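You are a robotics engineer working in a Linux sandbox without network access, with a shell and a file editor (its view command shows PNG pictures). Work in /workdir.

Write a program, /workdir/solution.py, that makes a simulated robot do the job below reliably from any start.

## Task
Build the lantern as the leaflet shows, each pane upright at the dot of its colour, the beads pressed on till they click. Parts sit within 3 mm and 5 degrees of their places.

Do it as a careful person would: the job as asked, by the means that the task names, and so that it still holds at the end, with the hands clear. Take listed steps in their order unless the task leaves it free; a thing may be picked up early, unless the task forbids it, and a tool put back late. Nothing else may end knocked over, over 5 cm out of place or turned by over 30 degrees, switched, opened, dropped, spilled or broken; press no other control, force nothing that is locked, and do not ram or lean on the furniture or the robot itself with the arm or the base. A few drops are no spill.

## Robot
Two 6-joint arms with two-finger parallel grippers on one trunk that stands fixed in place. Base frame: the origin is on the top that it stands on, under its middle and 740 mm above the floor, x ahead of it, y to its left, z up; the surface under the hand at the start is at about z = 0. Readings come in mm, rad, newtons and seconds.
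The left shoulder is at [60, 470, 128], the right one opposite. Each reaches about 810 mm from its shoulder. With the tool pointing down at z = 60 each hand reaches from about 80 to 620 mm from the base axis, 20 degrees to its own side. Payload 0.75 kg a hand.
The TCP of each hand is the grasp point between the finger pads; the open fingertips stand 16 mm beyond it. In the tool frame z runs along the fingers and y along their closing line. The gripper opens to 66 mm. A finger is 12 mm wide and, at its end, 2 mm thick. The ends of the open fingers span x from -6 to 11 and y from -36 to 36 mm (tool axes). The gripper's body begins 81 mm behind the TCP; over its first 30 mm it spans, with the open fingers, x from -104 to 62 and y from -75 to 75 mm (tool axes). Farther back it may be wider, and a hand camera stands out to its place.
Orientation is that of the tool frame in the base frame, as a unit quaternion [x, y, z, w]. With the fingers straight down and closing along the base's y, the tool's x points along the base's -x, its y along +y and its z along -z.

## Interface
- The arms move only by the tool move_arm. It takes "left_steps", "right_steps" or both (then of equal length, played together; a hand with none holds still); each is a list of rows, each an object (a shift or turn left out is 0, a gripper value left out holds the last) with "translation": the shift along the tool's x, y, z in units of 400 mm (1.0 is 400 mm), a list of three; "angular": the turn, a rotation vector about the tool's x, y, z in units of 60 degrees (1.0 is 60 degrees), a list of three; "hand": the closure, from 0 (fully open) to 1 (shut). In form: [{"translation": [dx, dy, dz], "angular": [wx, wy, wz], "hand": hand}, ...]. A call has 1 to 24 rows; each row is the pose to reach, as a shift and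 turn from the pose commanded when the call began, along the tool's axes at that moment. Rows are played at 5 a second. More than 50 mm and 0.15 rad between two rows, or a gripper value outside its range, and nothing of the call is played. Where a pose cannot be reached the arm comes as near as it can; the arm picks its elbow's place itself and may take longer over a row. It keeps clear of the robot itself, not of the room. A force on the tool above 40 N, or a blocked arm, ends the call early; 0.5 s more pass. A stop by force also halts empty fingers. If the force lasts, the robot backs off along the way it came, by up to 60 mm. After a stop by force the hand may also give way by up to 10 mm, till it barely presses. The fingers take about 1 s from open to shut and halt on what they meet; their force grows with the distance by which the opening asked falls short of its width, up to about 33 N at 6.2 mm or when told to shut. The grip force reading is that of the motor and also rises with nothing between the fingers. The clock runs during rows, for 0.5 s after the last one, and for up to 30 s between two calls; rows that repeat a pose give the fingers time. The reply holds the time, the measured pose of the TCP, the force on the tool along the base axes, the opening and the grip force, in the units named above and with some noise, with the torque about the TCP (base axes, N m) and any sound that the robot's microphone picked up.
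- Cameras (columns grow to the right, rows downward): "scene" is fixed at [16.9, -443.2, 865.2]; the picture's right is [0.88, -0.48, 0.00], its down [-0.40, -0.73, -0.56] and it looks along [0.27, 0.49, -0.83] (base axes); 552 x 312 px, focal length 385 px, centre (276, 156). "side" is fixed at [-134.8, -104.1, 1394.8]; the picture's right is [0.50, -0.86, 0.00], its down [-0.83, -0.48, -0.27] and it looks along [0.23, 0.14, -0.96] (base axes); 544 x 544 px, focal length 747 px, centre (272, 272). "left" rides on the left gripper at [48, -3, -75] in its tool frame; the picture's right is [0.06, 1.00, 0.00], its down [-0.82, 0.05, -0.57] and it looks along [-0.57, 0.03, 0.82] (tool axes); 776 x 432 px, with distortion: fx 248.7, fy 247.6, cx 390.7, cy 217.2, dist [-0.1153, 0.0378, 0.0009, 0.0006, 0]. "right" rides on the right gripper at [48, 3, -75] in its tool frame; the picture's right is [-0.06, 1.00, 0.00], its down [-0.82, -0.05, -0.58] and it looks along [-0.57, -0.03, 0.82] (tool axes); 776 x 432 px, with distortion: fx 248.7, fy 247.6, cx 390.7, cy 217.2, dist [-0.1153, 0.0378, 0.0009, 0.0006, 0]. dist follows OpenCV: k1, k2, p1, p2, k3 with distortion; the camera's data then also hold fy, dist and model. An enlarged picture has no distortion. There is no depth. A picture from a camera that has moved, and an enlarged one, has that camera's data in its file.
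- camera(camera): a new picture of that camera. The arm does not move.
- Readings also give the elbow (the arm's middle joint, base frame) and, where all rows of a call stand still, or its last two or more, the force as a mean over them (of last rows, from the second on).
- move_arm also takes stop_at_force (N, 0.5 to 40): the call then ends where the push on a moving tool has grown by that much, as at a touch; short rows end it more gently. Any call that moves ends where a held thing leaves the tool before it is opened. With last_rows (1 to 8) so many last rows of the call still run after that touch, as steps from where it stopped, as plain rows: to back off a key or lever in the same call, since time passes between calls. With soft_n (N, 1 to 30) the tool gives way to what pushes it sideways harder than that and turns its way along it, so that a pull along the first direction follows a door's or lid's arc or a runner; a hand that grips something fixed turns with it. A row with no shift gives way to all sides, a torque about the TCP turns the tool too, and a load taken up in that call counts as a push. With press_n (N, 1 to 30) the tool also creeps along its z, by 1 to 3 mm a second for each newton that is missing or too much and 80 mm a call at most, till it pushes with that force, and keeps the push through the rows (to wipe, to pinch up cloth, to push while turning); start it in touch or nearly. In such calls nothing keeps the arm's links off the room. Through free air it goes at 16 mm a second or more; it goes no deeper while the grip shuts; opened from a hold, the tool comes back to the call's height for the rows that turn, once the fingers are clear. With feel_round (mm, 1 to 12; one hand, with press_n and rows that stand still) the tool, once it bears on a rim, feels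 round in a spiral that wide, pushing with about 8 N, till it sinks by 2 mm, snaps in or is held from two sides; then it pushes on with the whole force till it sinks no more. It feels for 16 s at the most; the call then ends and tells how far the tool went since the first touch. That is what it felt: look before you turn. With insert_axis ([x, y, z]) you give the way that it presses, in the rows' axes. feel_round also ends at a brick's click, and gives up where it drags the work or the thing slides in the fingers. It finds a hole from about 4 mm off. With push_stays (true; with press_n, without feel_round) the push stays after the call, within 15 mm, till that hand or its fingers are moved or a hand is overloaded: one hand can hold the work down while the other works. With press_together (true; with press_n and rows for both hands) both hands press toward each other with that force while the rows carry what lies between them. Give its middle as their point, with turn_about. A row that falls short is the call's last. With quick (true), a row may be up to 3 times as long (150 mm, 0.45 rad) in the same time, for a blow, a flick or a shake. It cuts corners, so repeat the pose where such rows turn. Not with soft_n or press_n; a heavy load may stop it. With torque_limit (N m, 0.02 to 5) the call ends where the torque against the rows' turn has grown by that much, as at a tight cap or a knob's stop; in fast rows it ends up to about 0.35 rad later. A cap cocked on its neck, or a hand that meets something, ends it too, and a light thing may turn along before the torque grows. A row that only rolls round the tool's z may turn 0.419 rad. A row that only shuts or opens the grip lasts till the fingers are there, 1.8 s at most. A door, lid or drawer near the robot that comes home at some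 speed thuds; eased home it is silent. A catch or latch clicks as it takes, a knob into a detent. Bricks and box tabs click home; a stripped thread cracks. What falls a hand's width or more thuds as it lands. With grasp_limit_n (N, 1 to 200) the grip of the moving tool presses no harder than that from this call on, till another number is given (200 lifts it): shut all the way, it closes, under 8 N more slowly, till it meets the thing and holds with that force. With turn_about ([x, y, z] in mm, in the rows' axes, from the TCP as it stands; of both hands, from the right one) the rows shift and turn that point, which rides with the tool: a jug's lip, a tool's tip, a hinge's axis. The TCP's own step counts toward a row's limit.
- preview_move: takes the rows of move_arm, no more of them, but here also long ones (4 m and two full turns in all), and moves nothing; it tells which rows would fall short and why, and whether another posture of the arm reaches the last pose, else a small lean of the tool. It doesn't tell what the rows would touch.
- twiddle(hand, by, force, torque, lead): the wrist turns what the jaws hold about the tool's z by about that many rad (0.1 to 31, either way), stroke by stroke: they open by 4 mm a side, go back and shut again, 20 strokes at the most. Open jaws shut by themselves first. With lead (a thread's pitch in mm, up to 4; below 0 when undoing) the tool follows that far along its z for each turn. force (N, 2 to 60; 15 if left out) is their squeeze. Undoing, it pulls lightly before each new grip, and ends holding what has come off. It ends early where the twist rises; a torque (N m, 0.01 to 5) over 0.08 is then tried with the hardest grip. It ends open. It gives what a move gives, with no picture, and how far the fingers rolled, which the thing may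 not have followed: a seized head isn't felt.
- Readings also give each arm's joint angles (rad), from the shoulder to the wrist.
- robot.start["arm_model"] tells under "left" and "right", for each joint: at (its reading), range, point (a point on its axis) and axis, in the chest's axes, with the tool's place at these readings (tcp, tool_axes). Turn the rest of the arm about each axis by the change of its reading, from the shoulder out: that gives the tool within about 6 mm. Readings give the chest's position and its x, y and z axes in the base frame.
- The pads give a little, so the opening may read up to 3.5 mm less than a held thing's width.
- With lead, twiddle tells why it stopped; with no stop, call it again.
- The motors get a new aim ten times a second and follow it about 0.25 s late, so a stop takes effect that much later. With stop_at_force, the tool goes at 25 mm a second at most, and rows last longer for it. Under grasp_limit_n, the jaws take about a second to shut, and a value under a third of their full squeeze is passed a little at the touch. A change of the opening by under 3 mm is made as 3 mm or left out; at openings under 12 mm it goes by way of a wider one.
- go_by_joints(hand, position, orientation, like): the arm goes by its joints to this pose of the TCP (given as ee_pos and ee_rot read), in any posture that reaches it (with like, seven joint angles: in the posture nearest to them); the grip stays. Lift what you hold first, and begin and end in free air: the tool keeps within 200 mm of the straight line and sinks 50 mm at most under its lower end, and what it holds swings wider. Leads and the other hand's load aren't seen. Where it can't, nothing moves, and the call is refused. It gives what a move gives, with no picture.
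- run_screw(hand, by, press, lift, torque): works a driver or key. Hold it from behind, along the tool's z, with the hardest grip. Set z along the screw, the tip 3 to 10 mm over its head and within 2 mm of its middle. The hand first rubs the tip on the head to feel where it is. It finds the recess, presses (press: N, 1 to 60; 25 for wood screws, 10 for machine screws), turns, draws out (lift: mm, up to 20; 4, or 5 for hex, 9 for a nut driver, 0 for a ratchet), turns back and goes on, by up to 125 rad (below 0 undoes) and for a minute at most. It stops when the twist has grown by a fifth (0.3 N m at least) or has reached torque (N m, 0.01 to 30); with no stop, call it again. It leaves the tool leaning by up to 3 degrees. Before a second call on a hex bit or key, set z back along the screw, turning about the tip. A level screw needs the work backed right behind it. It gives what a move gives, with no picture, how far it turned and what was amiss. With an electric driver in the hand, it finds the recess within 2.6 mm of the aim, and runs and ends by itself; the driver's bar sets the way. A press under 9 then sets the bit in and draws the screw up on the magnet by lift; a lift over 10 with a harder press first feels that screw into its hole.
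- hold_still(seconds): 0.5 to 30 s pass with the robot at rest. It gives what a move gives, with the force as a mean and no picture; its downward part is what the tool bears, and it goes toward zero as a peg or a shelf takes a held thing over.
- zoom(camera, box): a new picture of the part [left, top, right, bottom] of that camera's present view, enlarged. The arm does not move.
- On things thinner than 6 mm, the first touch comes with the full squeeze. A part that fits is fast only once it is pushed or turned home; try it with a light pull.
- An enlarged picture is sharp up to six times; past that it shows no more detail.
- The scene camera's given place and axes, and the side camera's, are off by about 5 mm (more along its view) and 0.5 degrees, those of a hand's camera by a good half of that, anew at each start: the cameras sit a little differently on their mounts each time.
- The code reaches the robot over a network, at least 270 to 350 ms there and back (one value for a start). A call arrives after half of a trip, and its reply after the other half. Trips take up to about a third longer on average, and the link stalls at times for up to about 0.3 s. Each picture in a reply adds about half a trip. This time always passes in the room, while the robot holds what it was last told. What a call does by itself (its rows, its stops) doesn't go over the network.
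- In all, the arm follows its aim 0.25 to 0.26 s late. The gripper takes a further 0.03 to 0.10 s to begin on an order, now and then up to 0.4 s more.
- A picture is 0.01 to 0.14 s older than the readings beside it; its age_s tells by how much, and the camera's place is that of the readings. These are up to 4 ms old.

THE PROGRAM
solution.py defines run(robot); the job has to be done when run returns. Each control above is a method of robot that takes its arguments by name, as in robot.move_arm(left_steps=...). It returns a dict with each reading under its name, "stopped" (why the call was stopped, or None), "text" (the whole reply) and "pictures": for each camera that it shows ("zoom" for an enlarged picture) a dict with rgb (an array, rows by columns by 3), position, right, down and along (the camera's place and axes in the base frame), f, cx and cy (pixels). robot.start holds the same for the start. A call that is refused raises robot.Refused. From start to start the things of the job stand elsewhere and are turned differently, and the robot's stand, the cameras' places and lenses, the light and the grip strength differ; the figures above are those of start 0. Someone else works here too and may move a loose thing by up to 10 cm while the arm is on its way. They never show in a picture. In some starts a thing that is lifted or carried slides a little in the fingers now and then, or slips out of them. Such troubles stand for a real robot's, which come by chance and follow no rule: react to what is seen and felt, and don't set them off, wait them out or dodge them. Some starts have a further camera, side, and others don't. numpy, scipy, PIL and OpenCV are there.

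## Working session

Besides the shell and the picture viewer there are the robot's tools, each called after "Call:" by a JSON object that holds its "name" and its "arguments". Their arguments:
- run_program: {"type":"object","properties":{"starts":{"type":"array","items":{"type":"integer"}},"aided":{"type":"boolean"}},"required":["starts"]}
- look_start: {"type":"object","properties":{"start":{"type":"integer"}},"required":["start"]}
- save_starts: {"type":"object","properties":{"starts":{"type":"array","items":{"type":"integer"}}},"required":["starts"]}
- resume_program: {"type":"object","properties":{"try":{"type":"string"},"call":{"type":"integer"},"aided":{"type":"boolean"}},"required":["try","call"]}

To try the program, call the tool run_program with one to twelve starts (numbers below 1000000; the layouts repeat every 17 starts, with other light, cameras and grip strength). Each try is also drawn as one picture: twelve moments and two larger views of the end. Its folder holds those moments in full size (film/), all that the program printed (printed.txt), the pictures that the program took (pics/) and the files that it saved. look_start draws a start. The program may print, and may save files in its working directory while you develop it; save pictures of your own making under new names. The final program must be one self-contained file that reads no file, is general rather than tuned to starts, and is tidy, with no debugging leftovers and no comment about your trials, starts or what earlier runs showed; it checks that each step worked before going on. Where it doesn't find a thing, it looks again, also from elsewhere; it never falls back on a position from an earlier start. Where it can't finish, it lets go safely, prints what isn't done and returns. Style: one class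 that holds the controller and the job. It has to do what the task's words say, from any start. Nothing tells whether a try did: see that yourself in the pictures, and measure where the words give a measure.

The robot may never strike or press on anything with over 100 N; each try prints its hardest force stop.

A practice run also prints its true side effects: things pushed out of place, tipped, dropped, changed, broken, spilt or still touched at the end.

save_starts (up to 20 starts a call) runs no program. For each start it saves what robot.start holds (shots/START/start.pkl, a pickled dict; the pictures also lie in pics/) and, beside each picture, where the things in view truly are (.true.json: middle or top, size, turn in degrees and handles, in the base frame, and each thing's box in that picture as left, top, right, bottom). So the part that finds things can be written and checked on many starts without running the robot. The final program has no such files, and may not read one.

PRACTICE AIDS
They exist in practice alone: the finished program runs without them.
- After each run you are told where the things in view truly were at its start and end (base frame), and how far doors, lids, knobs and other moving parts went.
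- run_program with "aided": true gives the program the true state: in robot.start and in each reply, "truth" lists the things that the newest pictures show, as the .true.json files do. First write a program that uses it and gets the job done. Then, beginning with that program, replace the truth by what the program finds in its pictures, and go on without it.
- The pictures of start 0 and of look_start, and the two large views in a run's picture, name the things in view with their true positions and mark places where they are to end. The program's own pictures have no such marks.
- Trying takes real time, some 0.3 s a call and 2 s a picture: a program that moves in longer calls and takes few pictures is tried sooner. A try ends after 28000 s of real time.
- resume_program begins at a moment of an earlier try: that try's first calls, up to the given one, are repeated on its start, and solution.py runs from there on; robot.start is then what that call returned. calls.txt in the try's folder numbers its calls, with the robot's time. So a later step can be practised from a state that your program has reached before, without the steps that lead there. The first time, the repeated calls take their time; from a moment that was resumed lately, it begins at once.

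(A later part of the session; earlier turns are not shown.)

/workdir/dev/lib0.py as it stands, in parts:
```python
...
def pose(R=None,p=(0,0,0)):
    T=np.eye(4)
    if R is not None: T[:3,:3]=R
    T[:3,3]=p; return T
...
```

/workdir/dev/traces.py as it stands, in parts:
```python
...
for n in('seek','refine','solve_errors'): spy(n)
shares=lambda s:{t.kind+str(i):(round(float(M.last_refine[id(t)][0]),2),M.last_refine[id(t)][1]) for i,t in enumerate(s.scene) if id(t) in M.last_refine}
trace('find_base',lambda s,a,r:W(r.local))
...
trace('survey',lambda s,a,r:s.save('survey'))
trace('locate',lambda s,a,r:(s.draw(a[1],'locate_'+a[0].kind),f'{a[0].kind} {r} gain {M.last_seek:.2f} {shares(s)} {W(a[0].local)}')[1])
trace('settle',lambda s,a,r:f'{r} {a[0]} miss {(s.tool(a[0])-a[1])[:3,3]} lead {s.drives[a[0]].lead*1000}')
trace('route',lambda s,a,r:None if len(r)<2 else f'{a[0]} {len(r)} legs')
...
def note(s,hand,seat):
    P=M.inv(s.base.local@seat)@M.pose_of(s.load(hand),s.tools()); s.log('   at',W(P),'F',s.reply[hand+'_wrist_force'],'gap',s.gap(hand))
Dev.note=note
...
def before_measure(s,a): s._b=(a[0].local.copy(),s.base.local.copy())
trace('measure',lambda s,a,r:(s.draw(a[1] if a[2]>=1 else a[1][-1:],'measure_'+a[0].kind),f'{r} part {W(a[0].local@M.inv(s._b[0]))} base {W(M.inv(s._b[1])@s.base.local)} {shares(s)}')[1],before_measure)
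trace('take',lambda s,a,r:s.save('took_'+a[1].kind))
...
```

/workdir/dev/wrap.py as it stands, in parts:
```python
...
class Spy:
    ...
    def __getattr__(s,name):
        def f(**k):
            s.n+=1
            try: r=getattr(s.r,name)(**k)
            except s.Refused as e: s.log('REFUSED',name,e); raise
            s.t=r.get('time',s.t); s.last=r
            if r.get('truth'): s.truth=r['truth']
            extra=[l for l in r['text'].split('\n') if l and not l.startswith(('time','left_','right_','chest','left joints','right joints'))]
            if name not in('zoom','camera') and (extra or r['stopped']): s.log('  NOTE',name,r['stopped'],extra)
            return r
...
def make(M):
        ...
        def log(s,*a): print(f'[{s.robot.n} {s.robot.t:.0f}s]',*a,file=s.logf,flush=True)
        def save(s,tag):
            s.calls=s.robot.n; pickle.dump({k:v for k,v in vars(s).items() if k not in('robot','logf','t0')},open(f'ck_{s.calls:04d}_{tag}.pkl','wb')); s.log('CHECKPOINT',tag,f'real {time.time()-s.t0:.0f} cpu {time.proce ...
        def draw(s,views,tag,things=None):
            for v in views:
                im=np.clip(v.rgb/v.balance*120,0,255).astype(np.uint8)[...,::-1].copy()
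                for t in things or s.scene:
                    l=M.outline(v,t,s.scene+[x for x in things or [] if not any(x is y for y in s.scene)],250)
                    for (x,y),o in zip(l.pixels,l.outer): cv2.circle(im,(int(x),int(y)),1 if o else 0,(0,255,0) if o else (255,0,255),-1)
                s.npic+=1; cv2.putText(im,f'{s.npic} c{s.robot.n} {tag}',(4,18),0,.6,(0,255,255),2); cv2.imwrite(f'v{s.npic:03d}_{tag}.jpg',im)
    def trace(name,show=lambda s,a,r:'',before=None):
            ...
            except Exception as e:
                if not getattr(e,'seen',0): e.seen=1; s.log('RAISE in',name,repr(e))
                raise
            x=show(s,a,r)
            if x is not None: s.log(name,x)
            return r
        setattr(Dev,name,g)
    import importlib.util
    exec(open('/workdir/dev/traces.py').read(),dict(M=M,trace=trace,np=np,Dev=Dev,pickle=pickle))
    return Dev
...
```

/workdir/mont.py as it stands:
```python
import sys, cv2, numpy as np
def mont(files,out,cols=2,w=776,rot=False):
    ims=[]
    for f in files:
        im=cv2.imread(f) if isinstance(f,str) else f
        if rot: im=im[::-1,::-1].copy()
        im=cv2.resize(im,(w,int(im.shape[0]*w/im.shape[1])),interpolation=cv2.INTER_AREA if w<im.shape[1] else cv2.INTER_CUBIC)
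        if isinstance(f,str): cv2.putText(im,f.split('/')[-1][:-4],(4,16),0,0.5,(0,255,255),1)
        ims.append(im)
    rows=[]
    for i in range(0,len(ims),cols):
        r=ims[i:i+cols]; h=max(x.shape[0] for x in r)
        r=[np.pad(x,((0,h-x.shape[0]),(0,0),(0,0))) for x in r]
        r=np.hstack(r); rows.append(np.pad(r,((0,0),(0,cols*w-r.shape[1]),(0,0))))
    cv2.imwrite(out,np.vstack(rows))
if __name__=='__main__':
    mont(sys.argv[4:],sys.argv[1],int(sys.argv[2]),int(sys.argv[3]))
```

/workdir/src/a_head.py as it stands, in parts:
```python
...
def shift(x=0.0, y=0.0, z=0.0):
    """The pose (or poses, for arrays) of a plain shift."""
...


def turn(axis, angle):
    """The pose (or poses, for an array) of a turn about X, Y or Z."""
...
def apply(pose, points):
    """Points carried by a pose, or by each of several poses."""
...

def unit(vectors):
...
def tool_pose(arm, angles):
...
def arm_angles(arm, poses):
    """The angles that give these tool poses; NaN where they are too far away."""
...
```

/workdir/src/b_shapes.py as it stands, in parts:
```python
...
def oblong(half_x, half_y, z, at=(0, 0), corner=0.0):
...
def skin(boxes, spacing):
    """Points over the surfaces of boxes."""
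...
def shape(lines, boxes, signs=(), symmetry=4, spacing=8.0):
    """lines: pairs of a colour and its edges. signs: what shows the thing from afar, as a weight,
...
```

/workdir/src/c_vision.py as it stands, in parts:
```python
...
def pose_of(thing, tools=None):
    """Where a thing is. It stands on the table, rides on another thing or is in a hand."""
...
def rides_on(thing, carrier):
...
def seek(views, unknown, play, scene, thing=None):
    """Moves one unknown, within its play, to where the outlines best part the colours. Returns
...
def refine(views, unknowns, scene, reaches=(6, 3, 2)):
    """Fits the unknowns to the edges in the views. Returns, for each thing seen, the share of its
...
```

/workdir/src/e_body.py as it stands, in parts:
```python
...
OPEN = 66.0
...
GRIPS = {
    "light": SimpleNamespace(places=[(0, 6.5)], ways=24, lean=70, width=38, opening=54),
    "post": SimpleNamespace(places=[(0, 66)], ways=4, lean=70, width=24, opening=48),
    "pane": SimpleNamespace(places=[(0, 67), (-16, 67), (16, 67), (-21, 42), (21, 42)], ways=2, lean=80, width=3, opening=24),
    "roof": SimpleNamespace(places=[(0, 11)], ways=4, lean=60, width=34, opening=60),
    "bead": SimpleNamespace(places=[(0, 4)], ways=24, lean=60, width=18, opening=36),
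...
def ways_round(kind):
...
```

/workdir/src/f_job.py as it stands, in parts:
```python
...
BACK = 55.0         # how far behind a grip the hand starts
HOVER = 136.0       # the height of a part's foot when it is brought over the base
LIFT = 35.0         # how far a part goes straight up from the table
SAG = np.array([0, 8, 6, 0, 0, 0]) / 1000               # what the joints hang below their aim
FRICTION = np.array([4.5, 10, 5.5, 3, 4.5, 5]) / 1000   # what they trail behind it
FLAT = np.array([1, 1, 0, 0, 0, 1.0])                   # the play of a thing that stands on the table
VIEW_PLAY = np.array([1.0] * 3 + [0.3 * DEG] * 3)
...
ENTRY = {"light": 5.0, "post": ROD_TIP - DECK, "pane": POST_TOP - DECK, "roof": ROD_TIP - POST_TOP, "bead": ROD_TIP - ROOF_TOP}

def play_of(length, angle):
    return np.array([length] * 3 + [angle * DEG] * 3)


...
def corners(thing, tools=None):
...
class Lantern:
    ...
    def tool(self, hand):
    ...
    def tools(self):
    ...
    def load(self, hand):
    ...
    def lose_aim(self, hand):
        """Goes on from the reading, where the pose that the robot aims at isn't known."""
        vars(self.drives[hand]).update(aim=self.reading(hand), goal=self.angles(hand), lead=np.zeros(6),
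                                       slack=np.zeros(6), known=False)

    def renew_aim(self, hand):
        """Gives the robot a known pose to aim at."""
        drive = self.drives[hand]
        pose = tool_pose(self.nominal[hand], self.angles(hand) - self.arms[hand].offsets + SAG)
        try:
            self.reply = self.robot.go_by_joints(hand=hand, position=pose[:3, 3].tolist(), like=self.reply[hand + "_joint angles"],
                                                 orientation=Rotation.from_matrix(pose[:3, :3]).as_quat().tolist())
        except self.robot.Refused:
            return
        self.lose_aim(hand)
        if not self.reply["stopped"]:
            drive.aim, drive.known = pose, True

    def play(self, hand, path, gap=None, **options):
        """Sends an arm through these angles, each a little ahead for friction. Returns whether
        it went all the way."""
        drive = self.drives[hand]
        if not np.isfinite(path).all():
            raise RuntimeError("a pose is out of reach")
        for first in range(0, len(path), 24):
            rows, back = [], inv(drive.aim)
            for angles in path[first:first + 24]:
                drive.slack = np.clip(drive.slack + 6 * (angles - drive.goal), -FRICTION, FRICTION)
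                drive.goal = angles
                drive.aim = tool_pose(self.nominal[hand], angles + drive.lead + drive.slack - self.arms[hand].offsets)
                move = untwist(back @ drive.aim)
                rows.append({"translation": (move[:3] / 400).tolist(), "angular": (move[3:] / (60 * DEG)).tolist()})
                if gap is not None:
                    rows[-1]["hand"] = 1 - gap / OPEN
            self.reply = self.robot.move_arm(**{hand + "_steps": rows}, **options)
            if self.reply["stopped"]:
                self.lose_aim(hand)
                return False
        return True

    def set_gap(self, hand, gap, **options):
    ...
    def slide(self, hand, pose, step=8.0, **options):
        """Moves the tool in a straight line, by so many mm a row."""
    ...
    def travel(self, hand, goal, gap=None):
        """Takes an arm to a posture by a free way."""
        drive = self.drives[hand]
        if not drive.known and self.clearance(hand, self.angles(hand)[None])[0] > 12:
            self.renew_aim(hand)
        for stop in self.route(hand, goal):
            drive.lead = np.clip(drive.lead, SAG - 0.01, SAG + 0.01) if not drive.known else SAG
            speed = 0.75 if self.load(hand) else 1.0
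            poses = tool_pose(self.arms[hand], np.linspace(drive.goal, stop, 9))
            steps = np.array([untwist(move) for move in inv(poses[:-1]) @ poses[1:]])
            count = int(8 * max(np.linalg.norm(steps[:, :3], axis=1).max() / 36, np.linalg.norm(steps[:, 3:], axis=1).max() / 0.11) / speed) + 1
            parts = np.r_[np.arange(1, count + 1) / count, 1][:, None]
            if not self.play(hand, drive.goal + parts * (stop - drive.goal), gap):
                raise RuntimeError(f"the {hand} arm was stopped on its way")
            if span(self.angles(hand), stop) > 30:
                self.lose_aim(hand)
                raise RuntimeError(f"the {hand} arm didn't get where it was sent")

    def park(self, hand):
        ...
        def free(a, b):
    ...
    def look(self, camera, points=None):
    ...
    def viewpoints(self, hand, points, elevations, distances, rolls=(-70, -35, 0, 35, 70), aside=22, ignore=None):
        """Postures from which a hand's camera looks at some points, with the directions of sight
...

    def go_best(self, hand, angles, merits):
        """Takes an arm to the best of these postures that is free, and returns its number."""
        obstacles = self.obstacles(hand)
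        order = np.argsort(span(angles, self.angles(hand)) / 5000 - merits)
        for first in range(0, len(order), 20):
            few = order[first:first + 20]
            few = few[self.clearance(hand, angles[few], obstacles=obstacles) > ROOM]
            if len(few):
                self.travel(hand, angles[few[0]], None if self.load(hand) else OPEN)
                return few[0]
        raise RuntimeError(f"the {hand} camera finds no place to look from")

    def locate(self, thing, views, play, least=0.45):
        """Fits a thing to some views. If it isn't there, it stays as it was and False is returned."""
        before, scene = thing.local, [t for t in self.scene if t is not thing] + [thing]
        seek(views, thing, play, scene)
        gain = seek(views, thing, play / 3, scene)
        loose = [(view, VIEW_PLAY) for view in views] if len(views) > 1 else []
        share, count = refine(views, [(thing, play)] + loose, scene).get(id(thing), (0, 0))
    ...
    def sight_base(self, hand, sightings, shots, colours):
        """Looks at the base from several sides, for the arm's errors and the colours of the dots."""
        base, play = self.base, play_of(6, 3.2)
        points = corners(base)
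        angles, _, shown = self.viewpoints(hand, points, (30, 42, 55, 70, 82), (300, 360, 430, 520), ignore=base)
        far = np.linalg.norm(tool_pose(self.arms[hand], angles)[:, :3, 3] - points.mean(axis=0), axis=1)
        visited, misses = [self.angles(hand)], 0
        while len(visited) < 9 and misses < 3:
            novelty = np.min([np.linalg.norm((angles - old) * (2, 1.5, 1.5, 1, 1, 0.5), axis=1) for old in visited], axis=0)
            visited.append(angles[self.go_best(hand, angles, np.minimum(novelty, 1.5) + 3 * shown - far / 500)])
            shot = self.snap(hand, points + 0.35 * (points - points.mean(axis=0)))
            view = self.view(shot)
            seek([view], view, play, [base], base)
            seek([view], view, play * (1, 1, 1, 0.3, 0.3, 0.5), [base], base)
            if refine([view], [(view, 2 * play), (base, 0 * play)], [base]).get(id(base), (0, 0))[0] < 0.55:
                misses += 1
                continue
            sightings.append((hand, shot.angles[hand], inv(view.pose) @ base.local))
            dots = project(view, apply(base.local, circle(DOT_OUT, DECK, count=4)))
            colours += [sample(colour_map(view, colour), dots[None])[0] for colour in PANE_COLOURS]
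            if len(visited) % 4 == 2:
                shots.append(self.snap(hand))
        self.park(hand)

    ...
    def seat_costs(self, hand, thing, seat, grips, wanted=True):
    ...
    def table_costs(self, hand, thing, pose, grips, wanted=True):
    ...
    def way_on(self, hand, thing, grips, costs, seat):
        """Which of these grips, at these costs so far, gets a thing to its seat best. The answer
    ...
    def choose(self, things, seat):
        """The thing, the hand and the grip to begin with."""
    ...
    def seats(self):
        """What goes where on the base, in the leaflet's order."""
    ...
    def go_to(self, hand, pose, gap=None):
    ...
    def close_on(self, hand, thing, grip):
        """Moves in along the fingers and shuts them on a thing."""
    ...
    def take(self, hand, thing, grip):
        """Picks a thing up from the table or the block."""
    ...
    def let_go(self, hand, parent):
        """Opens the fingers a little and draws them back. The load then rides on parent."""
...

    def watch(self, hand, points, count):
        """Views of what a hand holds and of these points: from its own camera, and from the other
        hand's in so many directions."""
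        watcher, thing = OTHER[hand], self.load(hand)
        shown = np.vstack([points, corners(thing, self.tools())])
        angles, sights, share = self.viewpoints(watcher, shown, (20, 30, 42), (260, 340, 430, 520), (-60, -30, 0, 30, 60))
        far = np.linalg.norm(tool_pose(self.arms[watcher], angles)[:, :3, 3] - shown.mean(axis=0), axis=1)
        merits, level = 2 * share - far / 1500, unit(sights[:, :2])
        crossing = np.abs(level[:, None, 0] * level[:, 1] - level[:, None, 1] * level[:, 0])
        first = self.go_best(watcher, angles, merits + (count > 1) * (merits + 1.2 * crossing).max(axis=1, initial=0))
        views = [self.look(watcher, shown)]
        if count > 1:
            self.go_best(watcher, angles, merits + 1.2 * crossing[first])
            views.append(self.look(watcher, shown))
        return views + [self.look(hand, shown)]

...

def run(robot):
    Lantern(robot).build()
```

```bash
cd /workdir && python3 - <<'E'
s=open('src/f_job.py').read()
def rep(a,b,n=1):
    global s
    assert s.count(a)>=1,a
    s=s.replace(a,b)
rep('''SAG = np.array([0, 8, 6, 0, 0, 0]) / 1000               # what the joints hang below their aim
FRICTION = np.array([4.5, 10, 5.5, 3, 4.5, 5]) / 1000   # what they trail behind it
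''','''FRICTION = np.array([4.5, 10, 6.5, 2.5, 2.5, 4]) / 1000     # what the joints trail behind their aim
''')
rep('''def play_of(length''','''def sag(angles):
    """What the joints hang below their aim."""
    return (np.array([0, 11, 11, 0, 0, 0]) + np.array([0, 15, -3, 0, 0, 0]) * np.cos(angles[1])) / 1000


def play_of(length''')
rep("pose = tool_pose(self.nominal[hand], self.angles(hand) - self.arms[hand].offsets + SAG)",
    "angles = self.angles(hand)\n        pose = tool_pose(self.nominal[hand], angles + sag(angles) - self.arms[hand].offsets)")
rep("lead=np.zeros(6),\n                                       slack","lead=-sag(self.angles(hand)),\n                                       slack")
rep("            drive.aim, drive.known = pose, True","            drive.aim, drive.known, drive.lead = pose, True, np.zeros(6)")
rep("angles + drive.lead + drive.slack - self","angles + sag(angles) + drive.lead + drive.slack - self")
rep("drive.lead = np.clip(drive.lead, SAG - 0.01, SAG + 0.01) if not drive.known else SAG","drive.lead = drive.lead * (not drive.known)")
rep('''    def go_best(self, hand, angles, merits):
        """Takes an arm to the best of these postures that is free, and returns its number."""
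''','''    def best_free(self, hand, angles, merits):
        """The number of the best of these postures that is free."""
''')
rep('''                self.travel(hand, angles[few[0]], None if self.load(hand) else OPEN)
                return few[0]
        raise RuntimeError(f"the {hand} camera finds no place to look from")
''','''                return few[0]
        raise RuntimeError(f"the {hand} camera finds no place to look from")

    def go_best(self, hand, angles, merits):
        """Takes an arm to the best of these postures that is free, and returns that."""
        best = angles[self.best_free(hand, angles, merits)]
        self.travel(hand, best, None if self.load(hand) else OPEN)
        return best
''')
rep("visited.append(angles[self.go_best(hand, angles, np.minimum(novelty, 1.5) + 3 * shown - far / 500)])","visited.append(self.go_best(hand, angles, np.minimum(novelty, 1.5) + 3 * shown - far / 500))")
i=s.index("    def watch(self"); j=s.index("def run(robot)")
s=s[:i]+'''    def watch(self, hand, points, along=None):
        """Views of what a hand holds and of these points: from its own camera, and from the other
        hand's in two directions. That one then stays, looking along a line if one is given."""
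        watcher = OTHER[hand]
        shown = np.vstack([points, corners(self.load(hand), self.tools())])
        angles, sights, share = self.viewpoints(watcher, shown, (20, 30, 42), (260, 340, 430, 520), (-60, -30, 0, 30, 60))
        far = np.linalg.norm(tool_pose(self.arms[watcher], angles)[:, :3, 3] - shown.mean(axis=0), axis=1)
        merits, level = 2 * share - far / 1500, unit(sights[:, :2])
        crossing = np.abs(level[:, None, 0] * level[:, 1] - level[:, None, 1] * level[:, 0])
        extras = (merits + 1.2 * crossing).max(axis=1, initial=0) if along is None else 1.5 * np.minimum(np.abs(level @ along[:2]), 0.93)
        last = self.best_free(watcher, angles, merits + extras)
        self.go_best(watcher, angles, merits + 1.2 * crossing[last])
        views = [self.look(watcher, shown)]
        self.travel(watcher, angles[last])
        return views + [self.look(watcher, shown), self.look(hand, shown)]

    def measure(self, thing, views, rough):
        """Fits a held thing and the base to the views. Returns whether both were found."""
        in_hand = np.array([2.5, 1, 2.5, 1.5 * DEG, 3 * DEG, 1.5 * DEG]) * rough
        on_table = FLAT * play_of(2, 1.5) * rough
        for scale in (1, 0.3):
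            seek(views, self.base, on_table * scale, self.scene)
            seek(views, thing, in_hand * scale, self.scene)
        unknowns = [(thing, in_hand), (self.base, on_table)] + [(view, VIEW_PLAY) for view in views]
        unknowns += [(post, np.eye(6)[5] * 1.5 * DEG) for post in self.scene if post.seated and post.kind == "post"]
        shares = refine(views, unknowns, self.scene)
        built = np.array([shares.get(id(t), (0, 0)) for t in self.scene if rides_on(t, self.base)])
        return shares.get(id(thing), (0, 0))[0] > 0.4 and built[:, 0] @ built[:, 1] > 0.45 * built[:, 1].sum()

    def mouth(self, seat, thing):
        """Points round the place where a part enters its seat."""
        return apply(self.base.local @ seat, oblong(*thing.shape.boxes[0, 1, :2], ENTRY[thing.kind] + 2))

    def line_up(self, hand, seat):
        """Brings a hand's load over its seat and measures both. Returns the seat, turned as suits."""
        thing = self.load(hand)
        grip = inv(thing.local)
        seat = seat @ ways_round(thing.kind)[self.seat_costs(hand, thing, seat, grip[None])[:, 0].argmin()]
        self.park(OTHER[hand])
        self.go_to(hand, shift(z=HOVER - seat[2, 3]) @ self.base.local @ seat @ grip)
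        marks = apply(self.base.local, np.vstack([oblong(PITCH, PITCH, ROD_TIP), oblong(50, 50, DECK)]))
        along = (self.base.local @ seat)[:3, 0] if thing.kind == "pane" else None
        views = self.watch(hand, np.vstack([marks] + 2 * [self.mouth(seat, thing)]), along)
        if not self.measure(thing, views, 1):
            raise RuntimeError(f"the {thing.kind} or the base isn't where it should be")
        return seat

    def groove_line(self, seat):
        """How a pane's seat is off its place for the way that its posts have turned on their rods."""
        posts = [t.local for t in self.scene if t.seated and t.kind == "post"]
        offsets = []
        for side in (-1, 1):
            post = min(posts, key=lambda pose: np.linalg.norm(pose[:3, 3] - apply(seat, (side * PITCH, 0, 0))))
            offsets.append(-side * 9.7 * np.clip(post[1, 0], -0.07, 0.07))
        return shift(y=np.mean(offsets)) @ turn(Z, (offsets[1] - offsets[0]) / 65)

    def over(self, hand, seat, height):
        """The tool's pose that puts its load so high above a seat."""
        thing = self.load(hand)
        seat = seat @ self.groove_line(seat) if thing.kind == "pane" else seat
        return shift(z=height) @ self.base.local @ seat @ inv(thing.local)

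    def height(self, hand, seat):
        """How high a hand's load is above a seat."""
        return self.tool(hand)[2, 3] - self.over(hand, seat, 0)[2, 3]

    def look_close(self, hand, seat):
        """Measures a hand's load and its seat anew, from where the cameras are."""
        thing = self.load(hand)
        mouth = self.mouth(seat, thing)
        shown = np.vstack([mouth + skin([box(16, 16, -25, 30)], 99)[:, None]]).reshape(-1, 3)
        whole = np.vstack([corners(self.base), corners(thing, self.tools())])
        return self.measure(thing, [self.look(OTHER[hand], shown), self.look(hand, whole)], 0.4)

    def peck(self, hand, seat):
        """Lowers a load from just above its seat till it is in, or rests on the rim with a few
        newtons. Each time the joints come the same way, so what they miss by can be made up."""
        arm, drive, entry = self.arms[hand], self.drives[hand], ENTRY[self.load(hand).kind]
        path = arm_angles(arm, np.array([self.over(hand, seat, entry + rise) for rise in (5, 6, 6, 5, 4, 2, 0, -2, -4, -4)]))
        path[1:3] += (0.005, 0, 0, 0.005, 0, 0.008)
        if not self.play(hand, path):
            raise RuntimeError("the arm was stopped")
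        drive.lead = drive.lead + 0.7 * (arm_angles(arm, self.over(hand, seat, self.height(hand, seat))) - self.angles(hand))

    def insert(self, hand, seat):
        thing, entry = self.load(hand), ENTRY[self.load(hand).kind]
        self.slide(hand, self.over(hand, seat, entry + 7), 4)
        self.drives[hand].lead += arm_angles(self.arms[hand], self.over(hand, seat, entry + 7)) - self.angles(hand)
        self.look_close(hand, seat)
        for _ in range(12):
            self.peck(hand, seat)
            self.note(hand, seat)
            self.look_close(hand, seat)
            self.note(hand, seat)
            if self.height(hand, seat) < entry - 1.8:
                break
        else:
            raise RuntimeError(f"the {thing.kind} doesn't go in")
        self.slide(hand, self.over(hand, seat, -1), 3)
        self.note(hand, seat)
        if thing.kind == "bead":
            for depth in (3, 5, 7, 9, 11):
                if "click" in self.reply["text"]:
                    break
                self.slide(hand, self.over(hand, seat, -depth), 1)
                self.note(hand, seat)
            self.slide(hand, self.over(hand, seat, 0.5), 3)
        self.let_go(hand, self.base)
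        thing.local = shift(*seat[:3, 3]) if thing.kind == "post" else seat
        thing.seated = True
        self.locate(thing, [self.look(OTHER[hand], corners(thing))], play_of(1.5, 2))
        thing.local = shift(*seat[:3, 3]) if thing.kind == "post" else seat

    def set_down(self, hand, spot):
        """Stands a hand's load on the table."""
        thing = self.load(hand)
        grip = inv(thing.local)
        spot = spot @ ways_round(thing.kind)[self.table_costs(hand, thing, spot, grip[None])[:, 0].argmin()]
        self.park(OTHER[hand])
        self.go_to(hand, shift(z=LIFT) @ spot @ grip)
        self.slide(hand, shift(z=-2) @ spot @ grip, 4)
        self.let_go(hand, None)
        thing.local = shift(*thing.local[:2, 3]) @ turn(Z, np.arctan2(*thing.local[1::-1, 0]))

    def hand_over(self, hand, spot, taking):
        """Passes a hand's load to the other one."""
        thing, taker = self.load(hand), OTHER[hand]
        self.park(taker)
        self.go_to(hand, spot @ inv(thing.local))
        views = self.watch(hand, np.zeros((0, 3)))
        if not self.locate(thing, views, play_of(2.5, 2.5)):
            raise RuntimeError(f"the {thing.kind} isn't seen in the hand")
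        self.set_gap(taker, GRIPS[thing.kind].opening)
        self.go_to(taker, pose_of(thing, self.tools()) @ taking @ shift(z=-BACK))
        self.locate(thing, [self.look(taker, corners(thing, self.tools()))], play_of(1, 0.5))
        self.close_on(taker, thing, taking)
        self.set_gap(hand, GRIPS[thing.kind].opening)
        self.slide(hand, self.tool(hand) @ shift(z=-BACK))

    def fit(self, kind, colour, seat):
        things = [t for t in self.scene if t.kind == kind and t.colour == colour and not t.seated]
        for _ in range(5):
            if not any(t.parent in HANDS for t in things):
                thing, hand, grip = self.choose(things, seat)
                self.take(hand, thing, grip)
            thing = next(t for t in things if t.parent in HANDS)
            things, hand = [thing], thing.parent
            way = self.way_on(hand, thing, inv(thing.local)[None], np.zeros(1), seat)
            if way.spot is None:
                return self.insert(hand, self.line_up(hand, seat))
            if way.taking is None:
                self.set_down(hand, way.spot)
            else:
                self.hand_over(hand, way.spot, way.taking)


'''+s[j:]
open('src/f_job.py','w').write(s)
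t=open('dev/traces.py').read()
t=t.replace("P=M.inv(s.base.local@seat)@M.pose_of(s.load(hand),s.tools());","P=s.load(hand).local; P=M.inv(s.over(hand,seat,0)@P)@s.tool(hand)@P;")
t=t.replace("s.draw(a[1] if a[2]>=1 else a[1][-1:],","s.draw(a[1],")
t=t.replace("{shares(s)}')[1],before_measure)","{shares(s)} {[round(float(np.degrees(p.local[1,0])),1) for p in s.scene if p.seated and p.kind==\"post\"]}')[1],before_measure)")
t=t.replace("shares=lambda s:{t.kind+str(i):(round(float(M.last_refine[id(t)][0]),2),M.last_refine[id(t)][1]) for i,t in enumerate(s.scene) if id(t) in M.last_refine}","shares=lambda s:' '.join(f'{t.kind[:2]}{int(100*M.last_refine[id(t)][0])}/{M.last_refine[id(t)][1]}' for t in s.scene if id(t) in M.last_refine)")
t=t.replace("lead {s.drives[a[0]].lead*1000}","lead {np.round(s.drives[a[0]].lead*1000)}")
t+="trace('hand_over',lambda s,a,r:s.save('handed'))\ntrace('set_down',lambda s,a,r:s.save('set'))\n"
open('dev/traces.py','w').write(t)
E
cat > solution.py <<'E'
import sys; sys.path[:0]=['/workdir/src','/workdir/dev']
import f_job as M, wrap as Wr
from f_job import *
def run(robot):
    L=Wr.make(M)(robot,'/workdir/runs/015_start9/ck_0240_took_pane.pkl')
    for t in L.scene:
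        if t.seated: t.local=shift(*(np.sign(t.local[:2,3])*PITCH if t.kind=='post' else (0,0)),DECK)
    for d in L.drives.values(): d.lead=np.zeros(6)
    for step in L.seats()[5:]: L.fit(*step)
E
cat > dev/lg <<'E'
#!/bin/bash
# compact log: lg RUN [grep pattern]
grep -E "${2:-.}" /workdir/runs/$1/log.txt | sed -E 's/^\[([0-9]*) [0-9]*s\]/\1/; s/  */ /g; s/\[ /[/g; s/-0\.0\b/0/g; s/\b0\.0\b/0/g' | cut -c1-${3:-190}
E
chmod +x dev/lg; python3 -c "
import sys; sys.path.insert(0,'src'); import f_job"
```

```text
(no output)
```

Call:
{"name": "resume_program", "arguments": {"try": "015_start9", "call": 240}}

```text
start 9: the program crashed; ended at 845 s after 144 calls; force stops 1, the hardest at 41 N; side effects: none; picture: runs/018_start9/film.png
truly, at the start (base frame, mm): lantern base middle [297.0, -87.0, 62.0], turned 96.0 degrees; battery tea light middle [68.0, 86.0, 18.0], turned -156.0 degrees; grooved post middle [436.0, 385.0, 45.0], turned 32.0 degrees; grooved post middle [300.0, 257.0, 45.0], turned 160.0 degrees; grooved post middle [262.0, 106.0, 45.0], turned -78.0 degrees; grooved post middle [89.0, -117.0, 45.0], turned 175.0 degrees; lantern pane middle [331.0, -297.0, 51.0], turned 5.0 degrees; lantern pane middle [341.0, -400.0, 51.0], turned 5.0 degrees; lantern pane middle [327.0, -250.0, 51.0], turned 5.0 degrees; lantern pane middle [336.0, -350.0, 51.0], turned 5.0 degrees; lantern roof middle [159.0, 302.0, 21.0], turned 76.0 degrees; cap bead middle [45.0, -82.0, 9.0], turned -149.0 degrees; cap bead middle [45.0, -185.0, 9.0], turned 73.0 degrees; cap bead middle [245.0, -203.0, 9.0], turned 111.0 degrees; cap bead middle [111.0, -273.0, 9.0], turned -9.0 degrees; slotted block middle [334.0, -323.0, 11.0], turned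 -85.0 degrees
truly, at the end (base frame, mm): lantern base middle [296.0, -88.0, 62.0], turned 96.0 degrees; battery tea light middle [297.0, -88.0, 38.0], turned 88.0 degrees; grooved post middle [343.0, -125.0, 65.0], turned -83.0 degrees; grooved post middle [259.0, -135.0, 65.0], turned -85.0 degrees; grooved post middle [334.0, -41.0, 65.0], turned -85.0 degrees; grooved post middle [250.0, -51.0, 65.0], turned -85.0 degrees; lantern pane middle [255.0, -93.0, 65.0], turned 97.0 degrees; lantern pane middle [300.0, -130.0, 65.0], turned -174.0 degrees; lantern pane middle [292.0, -46.0, 65.0], turned -173.0 degrees; lantern pane middle [342.0, 52.0, 2.0], turned 7.0 degrees; lantern roof middle [297.0, -88.0, 131.0], turned 7.0 degrees; cap bead middle [45.0, -82.0, 9.0], turned -149.0 degrees; cap bead middle [45.0, -185.0, 9.0], turned 73.0 degrees; cap bead middle [245.0, -203.0, 9.0], turned 111.0 degrees; cap bead middle [111.0, -273.0, 9.0], turned -9.0 degrees; slotted block middle [334.0, -327.0, 11.0], turned -85.0 degrees
Traceback (most recent call last):
  File "solution.py", line 9, in run
    for step in L.seats()[5:]: L.fit(*step)
                               ~~~~~^^^^^^^
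  File "/workdir/dev/wrap.py", line 40, in g
    try: r=f(s,*a,**k)
           ~^^^^^^^^^^
  File "/workdir/src/f_job.py", line 721, in fit
    self.take(hand, thing, grip)
    ~~~~~~~~~^^^^^^^^^^^^^^^^^^^
  File "/workdir/dev/wrap.py", line 40, in g
    try: r=f(s,*a,**k)
           ~^^^^^^^^^^
  File "/workdir/src/f_job.py", line 565, in take
    raise RuntimeError(f"the {thing.kind} isn't where it was")
RuntimeError: the bead isn't where it was
```

```bash
cd /workdir && dev/lg 018_start9 'at \(|NOTE|measure|choose|RAISE|locate|close_on' 170; ls runs/018_start9 | grep -E 'ck_|jpg' | tr '\n' ' ' | sed 's/_measure//g; s/.jpg//g'
```

```text
250 measure True part (1.5 -1.8 -0.5|0.5 -0.4 0.1) base (-1.1 -2.5 0|0 0 0) ba58/515 pa92/427 po90/242 po95/176 po93/166 po90/241 li72/155 [0, 0.1, 0.4, 0.3]
253 measure True part (-0.5 0.3 -0.4|-0.5 0.2 0.2) base (0.1 0.1 0|0 0 -0.1) ba72/240 pa88/178 po91/184 po93/124 po88/78 po88/158 li67/102 [0, 0.1, -0.1, 0.2]
254 at (1.4 -1.1 85.4|0.3 0.1 0) F [4.9, 7.9, 2.1] gap 1.8
256 measure True part (0.3 0 0.2|0.1 -0.2 0.1) base (0 -0.1 0|0 0 0) ba70/253 pa93/263 po91/194 po92/124 po91/73 po90/159 li66/103 [-0.1, 0.2, -0.6, 0.1]
256 at (1.3 -1.1 85.2|0.2 -0.1 -0.2) F [4.9, 7.9, 2.1] gap 1.8
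258 at (1.0 -0.3 1.0|0.1 -0.1 -0.1) F [0.1, 0.3, 3.4] gap 1.8
261 locate pane True gain 0.94 pa100/70 (1.0 -39.6 17.5|2.2 0 0.7)
261 choose pane right at (326.8 -301.5 5.8|0.1 -2.5 -175.5) tilt 0
266 locate block True gain 0.40 bl86/173 pa0/120 pa69/91 pa5/80 (328.1 -326.6 0.9|0 0 94.6)
270 close_on gap 1.8 force 32.0 (0.3 0 82.3|0.4 179.9 0)
279 measure True part (-1.7 -0.7 0.1|-0.1 -0.4 0) base (0.2 -0.5 0|0 0 0.2) ba57/425 pa72/109 pa66/277 po91/225 po95/247 po92/138 po90/164 li54/112 [-0.2, 0.2, -1.1, 0.5]
282 measure True part (0.7 0 0|0 0.5 0.3) base (-0.1 0.2 0|0 0 0.3) ba59/205 pa65/89 pa57/213 po91/148 po91/160 po88/94 po80/91 li49/148 [-0.8, -0.6, 0, 2.5]
283 at (-0.5 0.7 86.7|-0.1 0.2 -0.2) F [0.2, 0.9, 4.1] gap 1.8
285 measure True part (-0.5 -0.1 0.7|0 0.3 0) base (0.2 0.2 0|0 0 0) ba59/217 pa69/91 pa56/209 po92/153 po92/169 po89/94 po77/95 li48/152 [-0.9, -0.5, 0, 2.6]
285 at (-0.2 0.4 86.0|-0.1 0.5 -0.2) F [0.2, 0.9, 4.1] gap 1.8
287 at (-0.7 0.3 0.1|0.2 0.2 0.2) F [-0.2, 0.4, 6.9] gap 1.8
290 locate pane False gain 0.95 pa100/11 (-42.0 0 20.0|0 0 -90.0)
290 choose pane right at (330.3 -352.7 6.9|-0.1 1.5 -175.4) tilt 0
296 locate block True gain 0.69 bl72/178 pa62/115 pa36/146 (328.1 -327.5 -1.2|0 0 94.5)
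300 close_on gap 1.8 force 32.1 (0.4 0 82.4|0 180.0 0)
309 measure True part (2.9 -0.7 2.5|0.3 -1.3 -0.3) base (0.2 -0.3 0|0 0 -0.3) ba60/472 pa92/184 pa41/143 pa86/380 po88/200 po91/174 po92/185 po80/220 li71/143 [0.1, -0.1,
312 measure True part (2.4 -0.4 2.8|0.4 0.7 0.7) base (-0.7 0.7 0|0 0 0.2) ba68/208 pa98/141 pa30/90 pa76/193 po87/166 po86/79 po86/121 po73/146 li64/137 [0.4, -0.3, -0.2
313 at (-0.1 1.2 86.3|0.3 0.2 -0.1) F [7.7, 12.4, 5.5] gap 1.9
315 measure True part (0.1 -0.5 0.9|-0.4 0.4 -0.2) base (0.3 -0.5 0|0 0 0) ba65/218 pa84/170 pa26/98 pa73/187 po88/176 po86/87 po89/125 po74/165 li68/141 [0.2, -0.4, -0.2
315 at (-0.3 1.7 85.4|0.7 0.6 0.1) F [7.7, 12.4, 5.5] gap 1.9
316 NOTE move_arm stopped in row 19 (right hand): the force on the tool passed its limit at 41 N (the readings are from after the stop); the commanded pose is now the mea
316 at (-7.2 -10.3 69.4|-2.1 -1.8 -0.6) F [-1.8, -3.9, 0.4] gap 3.6
317 NOTE move_arm None ['stops so far: 1, the hardest at 41 N']
318 NOTE move_arm None ['stops so far: 1, the hardest at 41 N']
319 locate pane False gain 0.00 pa0/95 (42.0 0 20.0|0 0 90.0)
319 choose pane right at (321.7 -253.3 4.8|0 0.4 -175.5) tilt 0
320 NOTE move_arm None ['stops so far: 1, the hardest at 41 N']
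321 NOTE move_arm None ['stops so far: 1, the hardest at 41 N']
322 NOTE move_arm None ['stops so far: 1, the hardest at 41 N']
323 NOTE go_by_joints None ['stops so far: 1, the hardest at 41 N']
324 NOTE move_arm None ['stops so far: 1, the hardest at 41 N']
325 locate block True gain 0.66 bl79/256 pa75/134 (327.8 -328.7 1.6|0 0 94.5)
326 NOTE move_arm None ['stops so far: 1, the hardest at 41 N']
327 NOTE move_arm None ['stops so far: 1, the hardest at 41 N']
328 NOTE move_arm None ['stops so far: 1, the hardest at 41 N']
329 NOTE move_arm None ['stops so far: 1, the hardest at 41 N']
329 close_on gap 1.8 force 31.7 (-0.6 0 82.3|0.3 179.7 0.1)
330 NOTE move_arm None ['stops so far: 1, the hardest at 41 N']
331 NOTE move_arm None ['stops so far: 1, the hardest at 41 N']
332 NOTE move_arm None ['stops so far: 1, the hardest at 41 N']
333 NOTE move_arm None ['stops so far: 1, the hardest at 41 N']
334 NOTE move_arm None ['stops so far: 1, the hardest at 41 N']
335 NOTE move_arm None ['stops so far: 1, the hardest at 41 N']
337 NOTE move_arm None ['stops so far: 1, the hardest at 41 N']
338 NOTE move_arm None ['stops so far: 1, the hardest at 41 N']
340 measure True part (1.9 -1.3 1.1|-0.1 -0.2 0.6) base (-1.4 1.5 0|0 0 -0.8) ba57/409 pa96/141 pa78/143 pa0/82 pa87/453 po88/204 po93/225 po88/102 po87/162 li75/132 [0.2
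341 NOTE move_arm None ['stops so far: 1, the hardest at 41 N']
343 measure True part (-0.4 -0.3 0.4|0 0 0.1) base (0.3 -0.4 0|0 0 -0.1) ba63/266 pa97/112 pa75/142 pa0/62 pa74/192 po88/165 po85/104 po66/33 po89/159 li65/82 [0.1, 1.0, 
344 NOTE move_arm None ['stops so far: 1, the hardest at 41 N']
344 at (1.0 -1.0 85.8|-0.2 0 -0.1) F [5.4, 12.4, 4.4] gap 1.8
346 measure True part (-0.1 -0.1 0.3|0.4 -0.2 0.1) base (-0.1 -0.6 0|0 0 0.1) ba53/270 pa96/118 pa73/145 pa0/50 pa91/270 po88/171 po88/96 po62/29 po87/160 li64/78 [-0.1, 
346 at (1.5 -1.2 85.5|-0.6 -0.2 -0.5) F [5.4, 12.4, 4.4] gap 1.8
347 NOTE move_arm None ['stops so far: 1, the hardest at 41 N']
348 NOTE move_arm None ['stops so far: 1, the hardest at 41 N']
348 at (0.3 -1.0 -0.5|0.2 0 0) F [-0.8, 0.9, 4.3] gap 1.8
349 NOTE move_arm None ['stops so far: 1, the hardest at 41 N']
350 NOTE move_arm None ['stops so far: 1, the hardest at 41 N']
351 locate pane True gain 0.71 pa100/70 (0.8 42.3 19.1|0.3 0.7 0.1)
351 choose roof left at (157.3 300.7 0|0 0 76.0) tilt 20
352 NOTE move_arm None ['stops so far: 1, the hardest at 41 N']
353 NOTE move_arm None ['stops so far: 1, the hardest at 41 N']
354 NOTE move_arm None ['stops so far: 1, the hardest at 41 N']
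355 NOTE move_arm None ['stops so far: 1, the hardest at 41 N']
356 locate roof True gain 0.43 ro77/149 (156.4 300.5 1.4|0 0 76.0)
357 NOTE move_arm None ['stops so far: 1, the hardest at 41 N']
358 NOTE move_arm None ['stops so far: 1, the hardest at 41 N']
359 NOTE move_arm None ['stops so far: 1, the hardest at 41 N']
360 NOTE move_arm None ['stops so far: 1, the hardest at 41 N']
360 close_on gap 33.0 force 31.8 (-7.6 0 27.4|-116.7 116.5 -20.4)
361 NOTE move_arm None ['stops so far: 1, the hardest at 41 N']
362 NOTE move_arm None ['stops so far: 1, the hardest at 41 N']
363 NOTE move_arm None ['stops so far: 1, the hardest at 41 N']
364 NOTE move_arm None ['stops so far: 1, the hardest at 41 N']
365 NOTE move_arm None ['stops so far: 1, the hardest at 41 N']
366 NOTE move_arm None ['stops so far: 1, the hardest at 41 N']
368 NOTE move_arm None ['stops so far: 1, the hardest at 41 N']
370 measure True part (2.5 0.3 0.6|-0.2 0 0.4) base (0.9 -1.5 0|0 0 -0.4) ba55/207 pa80/114 pa89/57 ro79/597 po57/75 po0/5 po89/120 po91/112 li0/10 [-1.4, 0.5, 0.9, -1.6]
371 NOTE move_arm None ['stops so far: 1, the hardest at 41 N']
373 measure True part (-0.7 -0.1 0|0.1 -0.2 -0.1) base (0.2 1.4 0|0 0 -0.1) ba64/75 pa57/26 ro78/411 po0/20 po96/50 po91/74 [-1.4, 0.5, 1.4, -1.8]
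374 NOTE move_arm None ['stops so far: 1, the hardest at 41 N']
374 at (0.8 0.7 8.8|0.1 -0.4 -0.1) F [10.1, -20.6, 2.6] gap 33.0
376 measure True part (0 0.2 0.1|-0.1 0 0.1) base (0.1 0 0|0 0 0) ba64/73 pa38/26 ro78/296 po0/11 po97/46 po92/66 [-1.1, 0.5, 1.3, -1.6]
376 at (0.5 0.7 8.7|0.1 -0.3 -0.1) F [10.1, -20.6, 2.6] gap 33.0
377 NOTE move_arm None ['stops so far: 1, the hardest at 41 N']
377 at (-0.4 -0.7 3.4|-0.3 -0.3 -0.2) F [8.9, -17.4, 4.6] gap 33.0
378 NOTE move_arm None ['stops so far: 1, the hardest at 41 N']
379 NOTE move_arm None ['stops so far: 1, the hardest at 41 N']
380 locate roof True gain 0.63 ro84/115 (-0.1 0.4 108.9|0 0.1 0.8)
380 choose bead right at (40.4 -184.9 0|0 0 0) tilt 10
381 NOTE move_arm None ['stops so far: 1, the hardest at 41 N']
382 NOTE move_arm None ['stops so far: 1, the hardest at 41 N']
383 NOTE move_arm None ['stops so far: 1, the hardest at 41 N']
384 locate bead False gain 0.51 be37/152 (40.4 -184.9 0|0 0 0)
384 RAISE in take RuntimeError("the bead isn't where it was")
ck_0250_lined.pkl ck_0261_fit_pane.pkl ck_0271_took_pane.pkl ck_0279_lined.pkl ck_0290_fit_pane.pkl ck_0301_took_pane.pkl ck_0309_lined.pkl ck_0319_fit_pane.pkl ck_0330_took_pane.pkl ck_0340_lined.pkl ck_0351_fit_pane.pkl ck_0361_took_roof.pkl ck_0370_lined.pkl ck_0380_fit_roof.pkl v032_pane v033_pane v034_pane v035_pane v036_pane v037_pane v038_pane v039_locate_pane v040_locate_block v041_pane v042_pane v043_pane v044_pane v045_pane v046_pane v047_pane v048_locate_pane v049_locate_block v050_pane v051_pane v052_pane v053_pane v054_pane v055_pane v056_pane v057_locate_pane v058_locate_block v059_pane v060_pane v061_pane v062_pane v063_pane v064_pane v065_pane v066_locate_pane v067_locate_roof v068_roof v069_roof v070_roof v071_roof v072_roof v073_roof v074_roof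 v075_locate_roof v076_locate_bead 
```

```bash
cd /workdir && sed -i "s/'left joints','right joints'))\]/'left joints','right joints','stops so far'))]/" dev/wrap.py && cd runs/018_start9 && python3 ../../mont.py ../../m1.png 2 776 v053* v054* v055* v056* && ls pics | head -60 | tr '\n' ' '; ls film
```

```text
290_zoom.json 290_zoom.png 294_zoom.json 294_zoom.png 295_zoom.json 295_zoom.png 297_zoom.json 297_zoom.png 298_zoom.json 298_zoom.png 300_zoom.json 300_zoom.png 301_zoom.json 301_zoom.png 306_zoom.json 306_zoom.png 312_zoom.json 312_zoom.png 323_zoom.json 323_zoom.png 325_zoom.json 325_zoom.png 326_zoom.json 326_zoom.png 328_zoom.json 328_zoom.png 329_zoom.json 329_zoom.png 331_zoom.json 331_zoom.png 332_zoom.json 332_zoom.png 337_zoom.json 337_zoom.png 344_zoom.json 344_zoom.png 353_zoom.json 353_zoom.png 357_zoom.json 357_zoom.png 358_zoom.json 358_zoom.png 360_zoom.json 360_zoom.png 361_zoom.json 361_zoom.png 363_zoom.json 363_zoom.png 364_zoom.json 364_zoom.png 368_zoom.json 368_zoom.png 375_zoom.json 375_zoom.png 386_zoom.json 386_zoom.png 389_zoom.json 389_zoom.png 390_zoom.json 390_zoom.png 00_510s.png
01_538s.png
02_571s.png
03_603s.png
04_635s.png
05_671s.png
06_671s.png
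07_707s.png
08_746s.png
09_786s.png
10_830s.png
11_845s.png
```

View /workdir/m1.png

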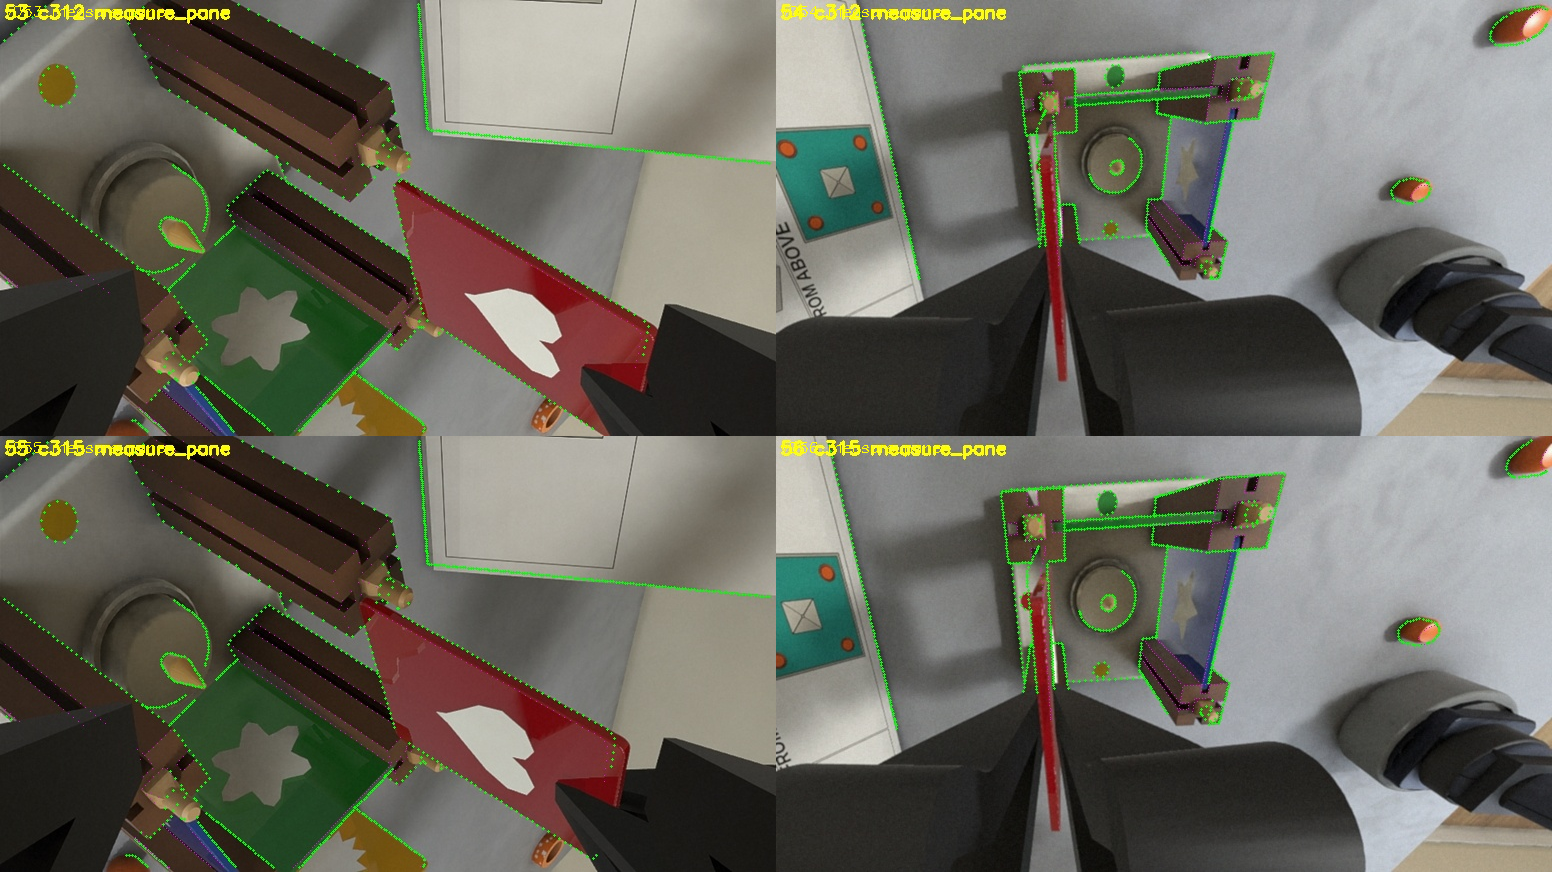

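```bash
cd /workdir/runs/018_start9 && python3 - <<'E'
import cv2,numpy as np,glob
g=lambda n:cv2.imread(glob.glob(f'v{n:03d}*')[0])
a=cv2.resize(g(55)[110:436,300:700],None,fx=2,fy=2,interpolation=cv2.INTER_CUBIC)
b=cv2.resize(g(56)[20:400,180:380],None,fx=1.716,fy=1.716,interpolation=cv2.INTER_CUBIC)[:652]
c=cv2.resize(g(54)[20:400,180:380],None,fx=1.716,fy=1.716,interpolation=cv2.INTER_CUBIC)[:652]
top=np.hstack([a,b,c]); 
low=np.hstack([cv2.resize(g(n),(top.shape[1]//3,278)) for n in(50,51,52)]); low=cv2.resize(low,(top.shape[1],278))
cv2.imwrite('/workdir/m1.png',np.vstack([top,low]))
E
```

```text
(no output)
```

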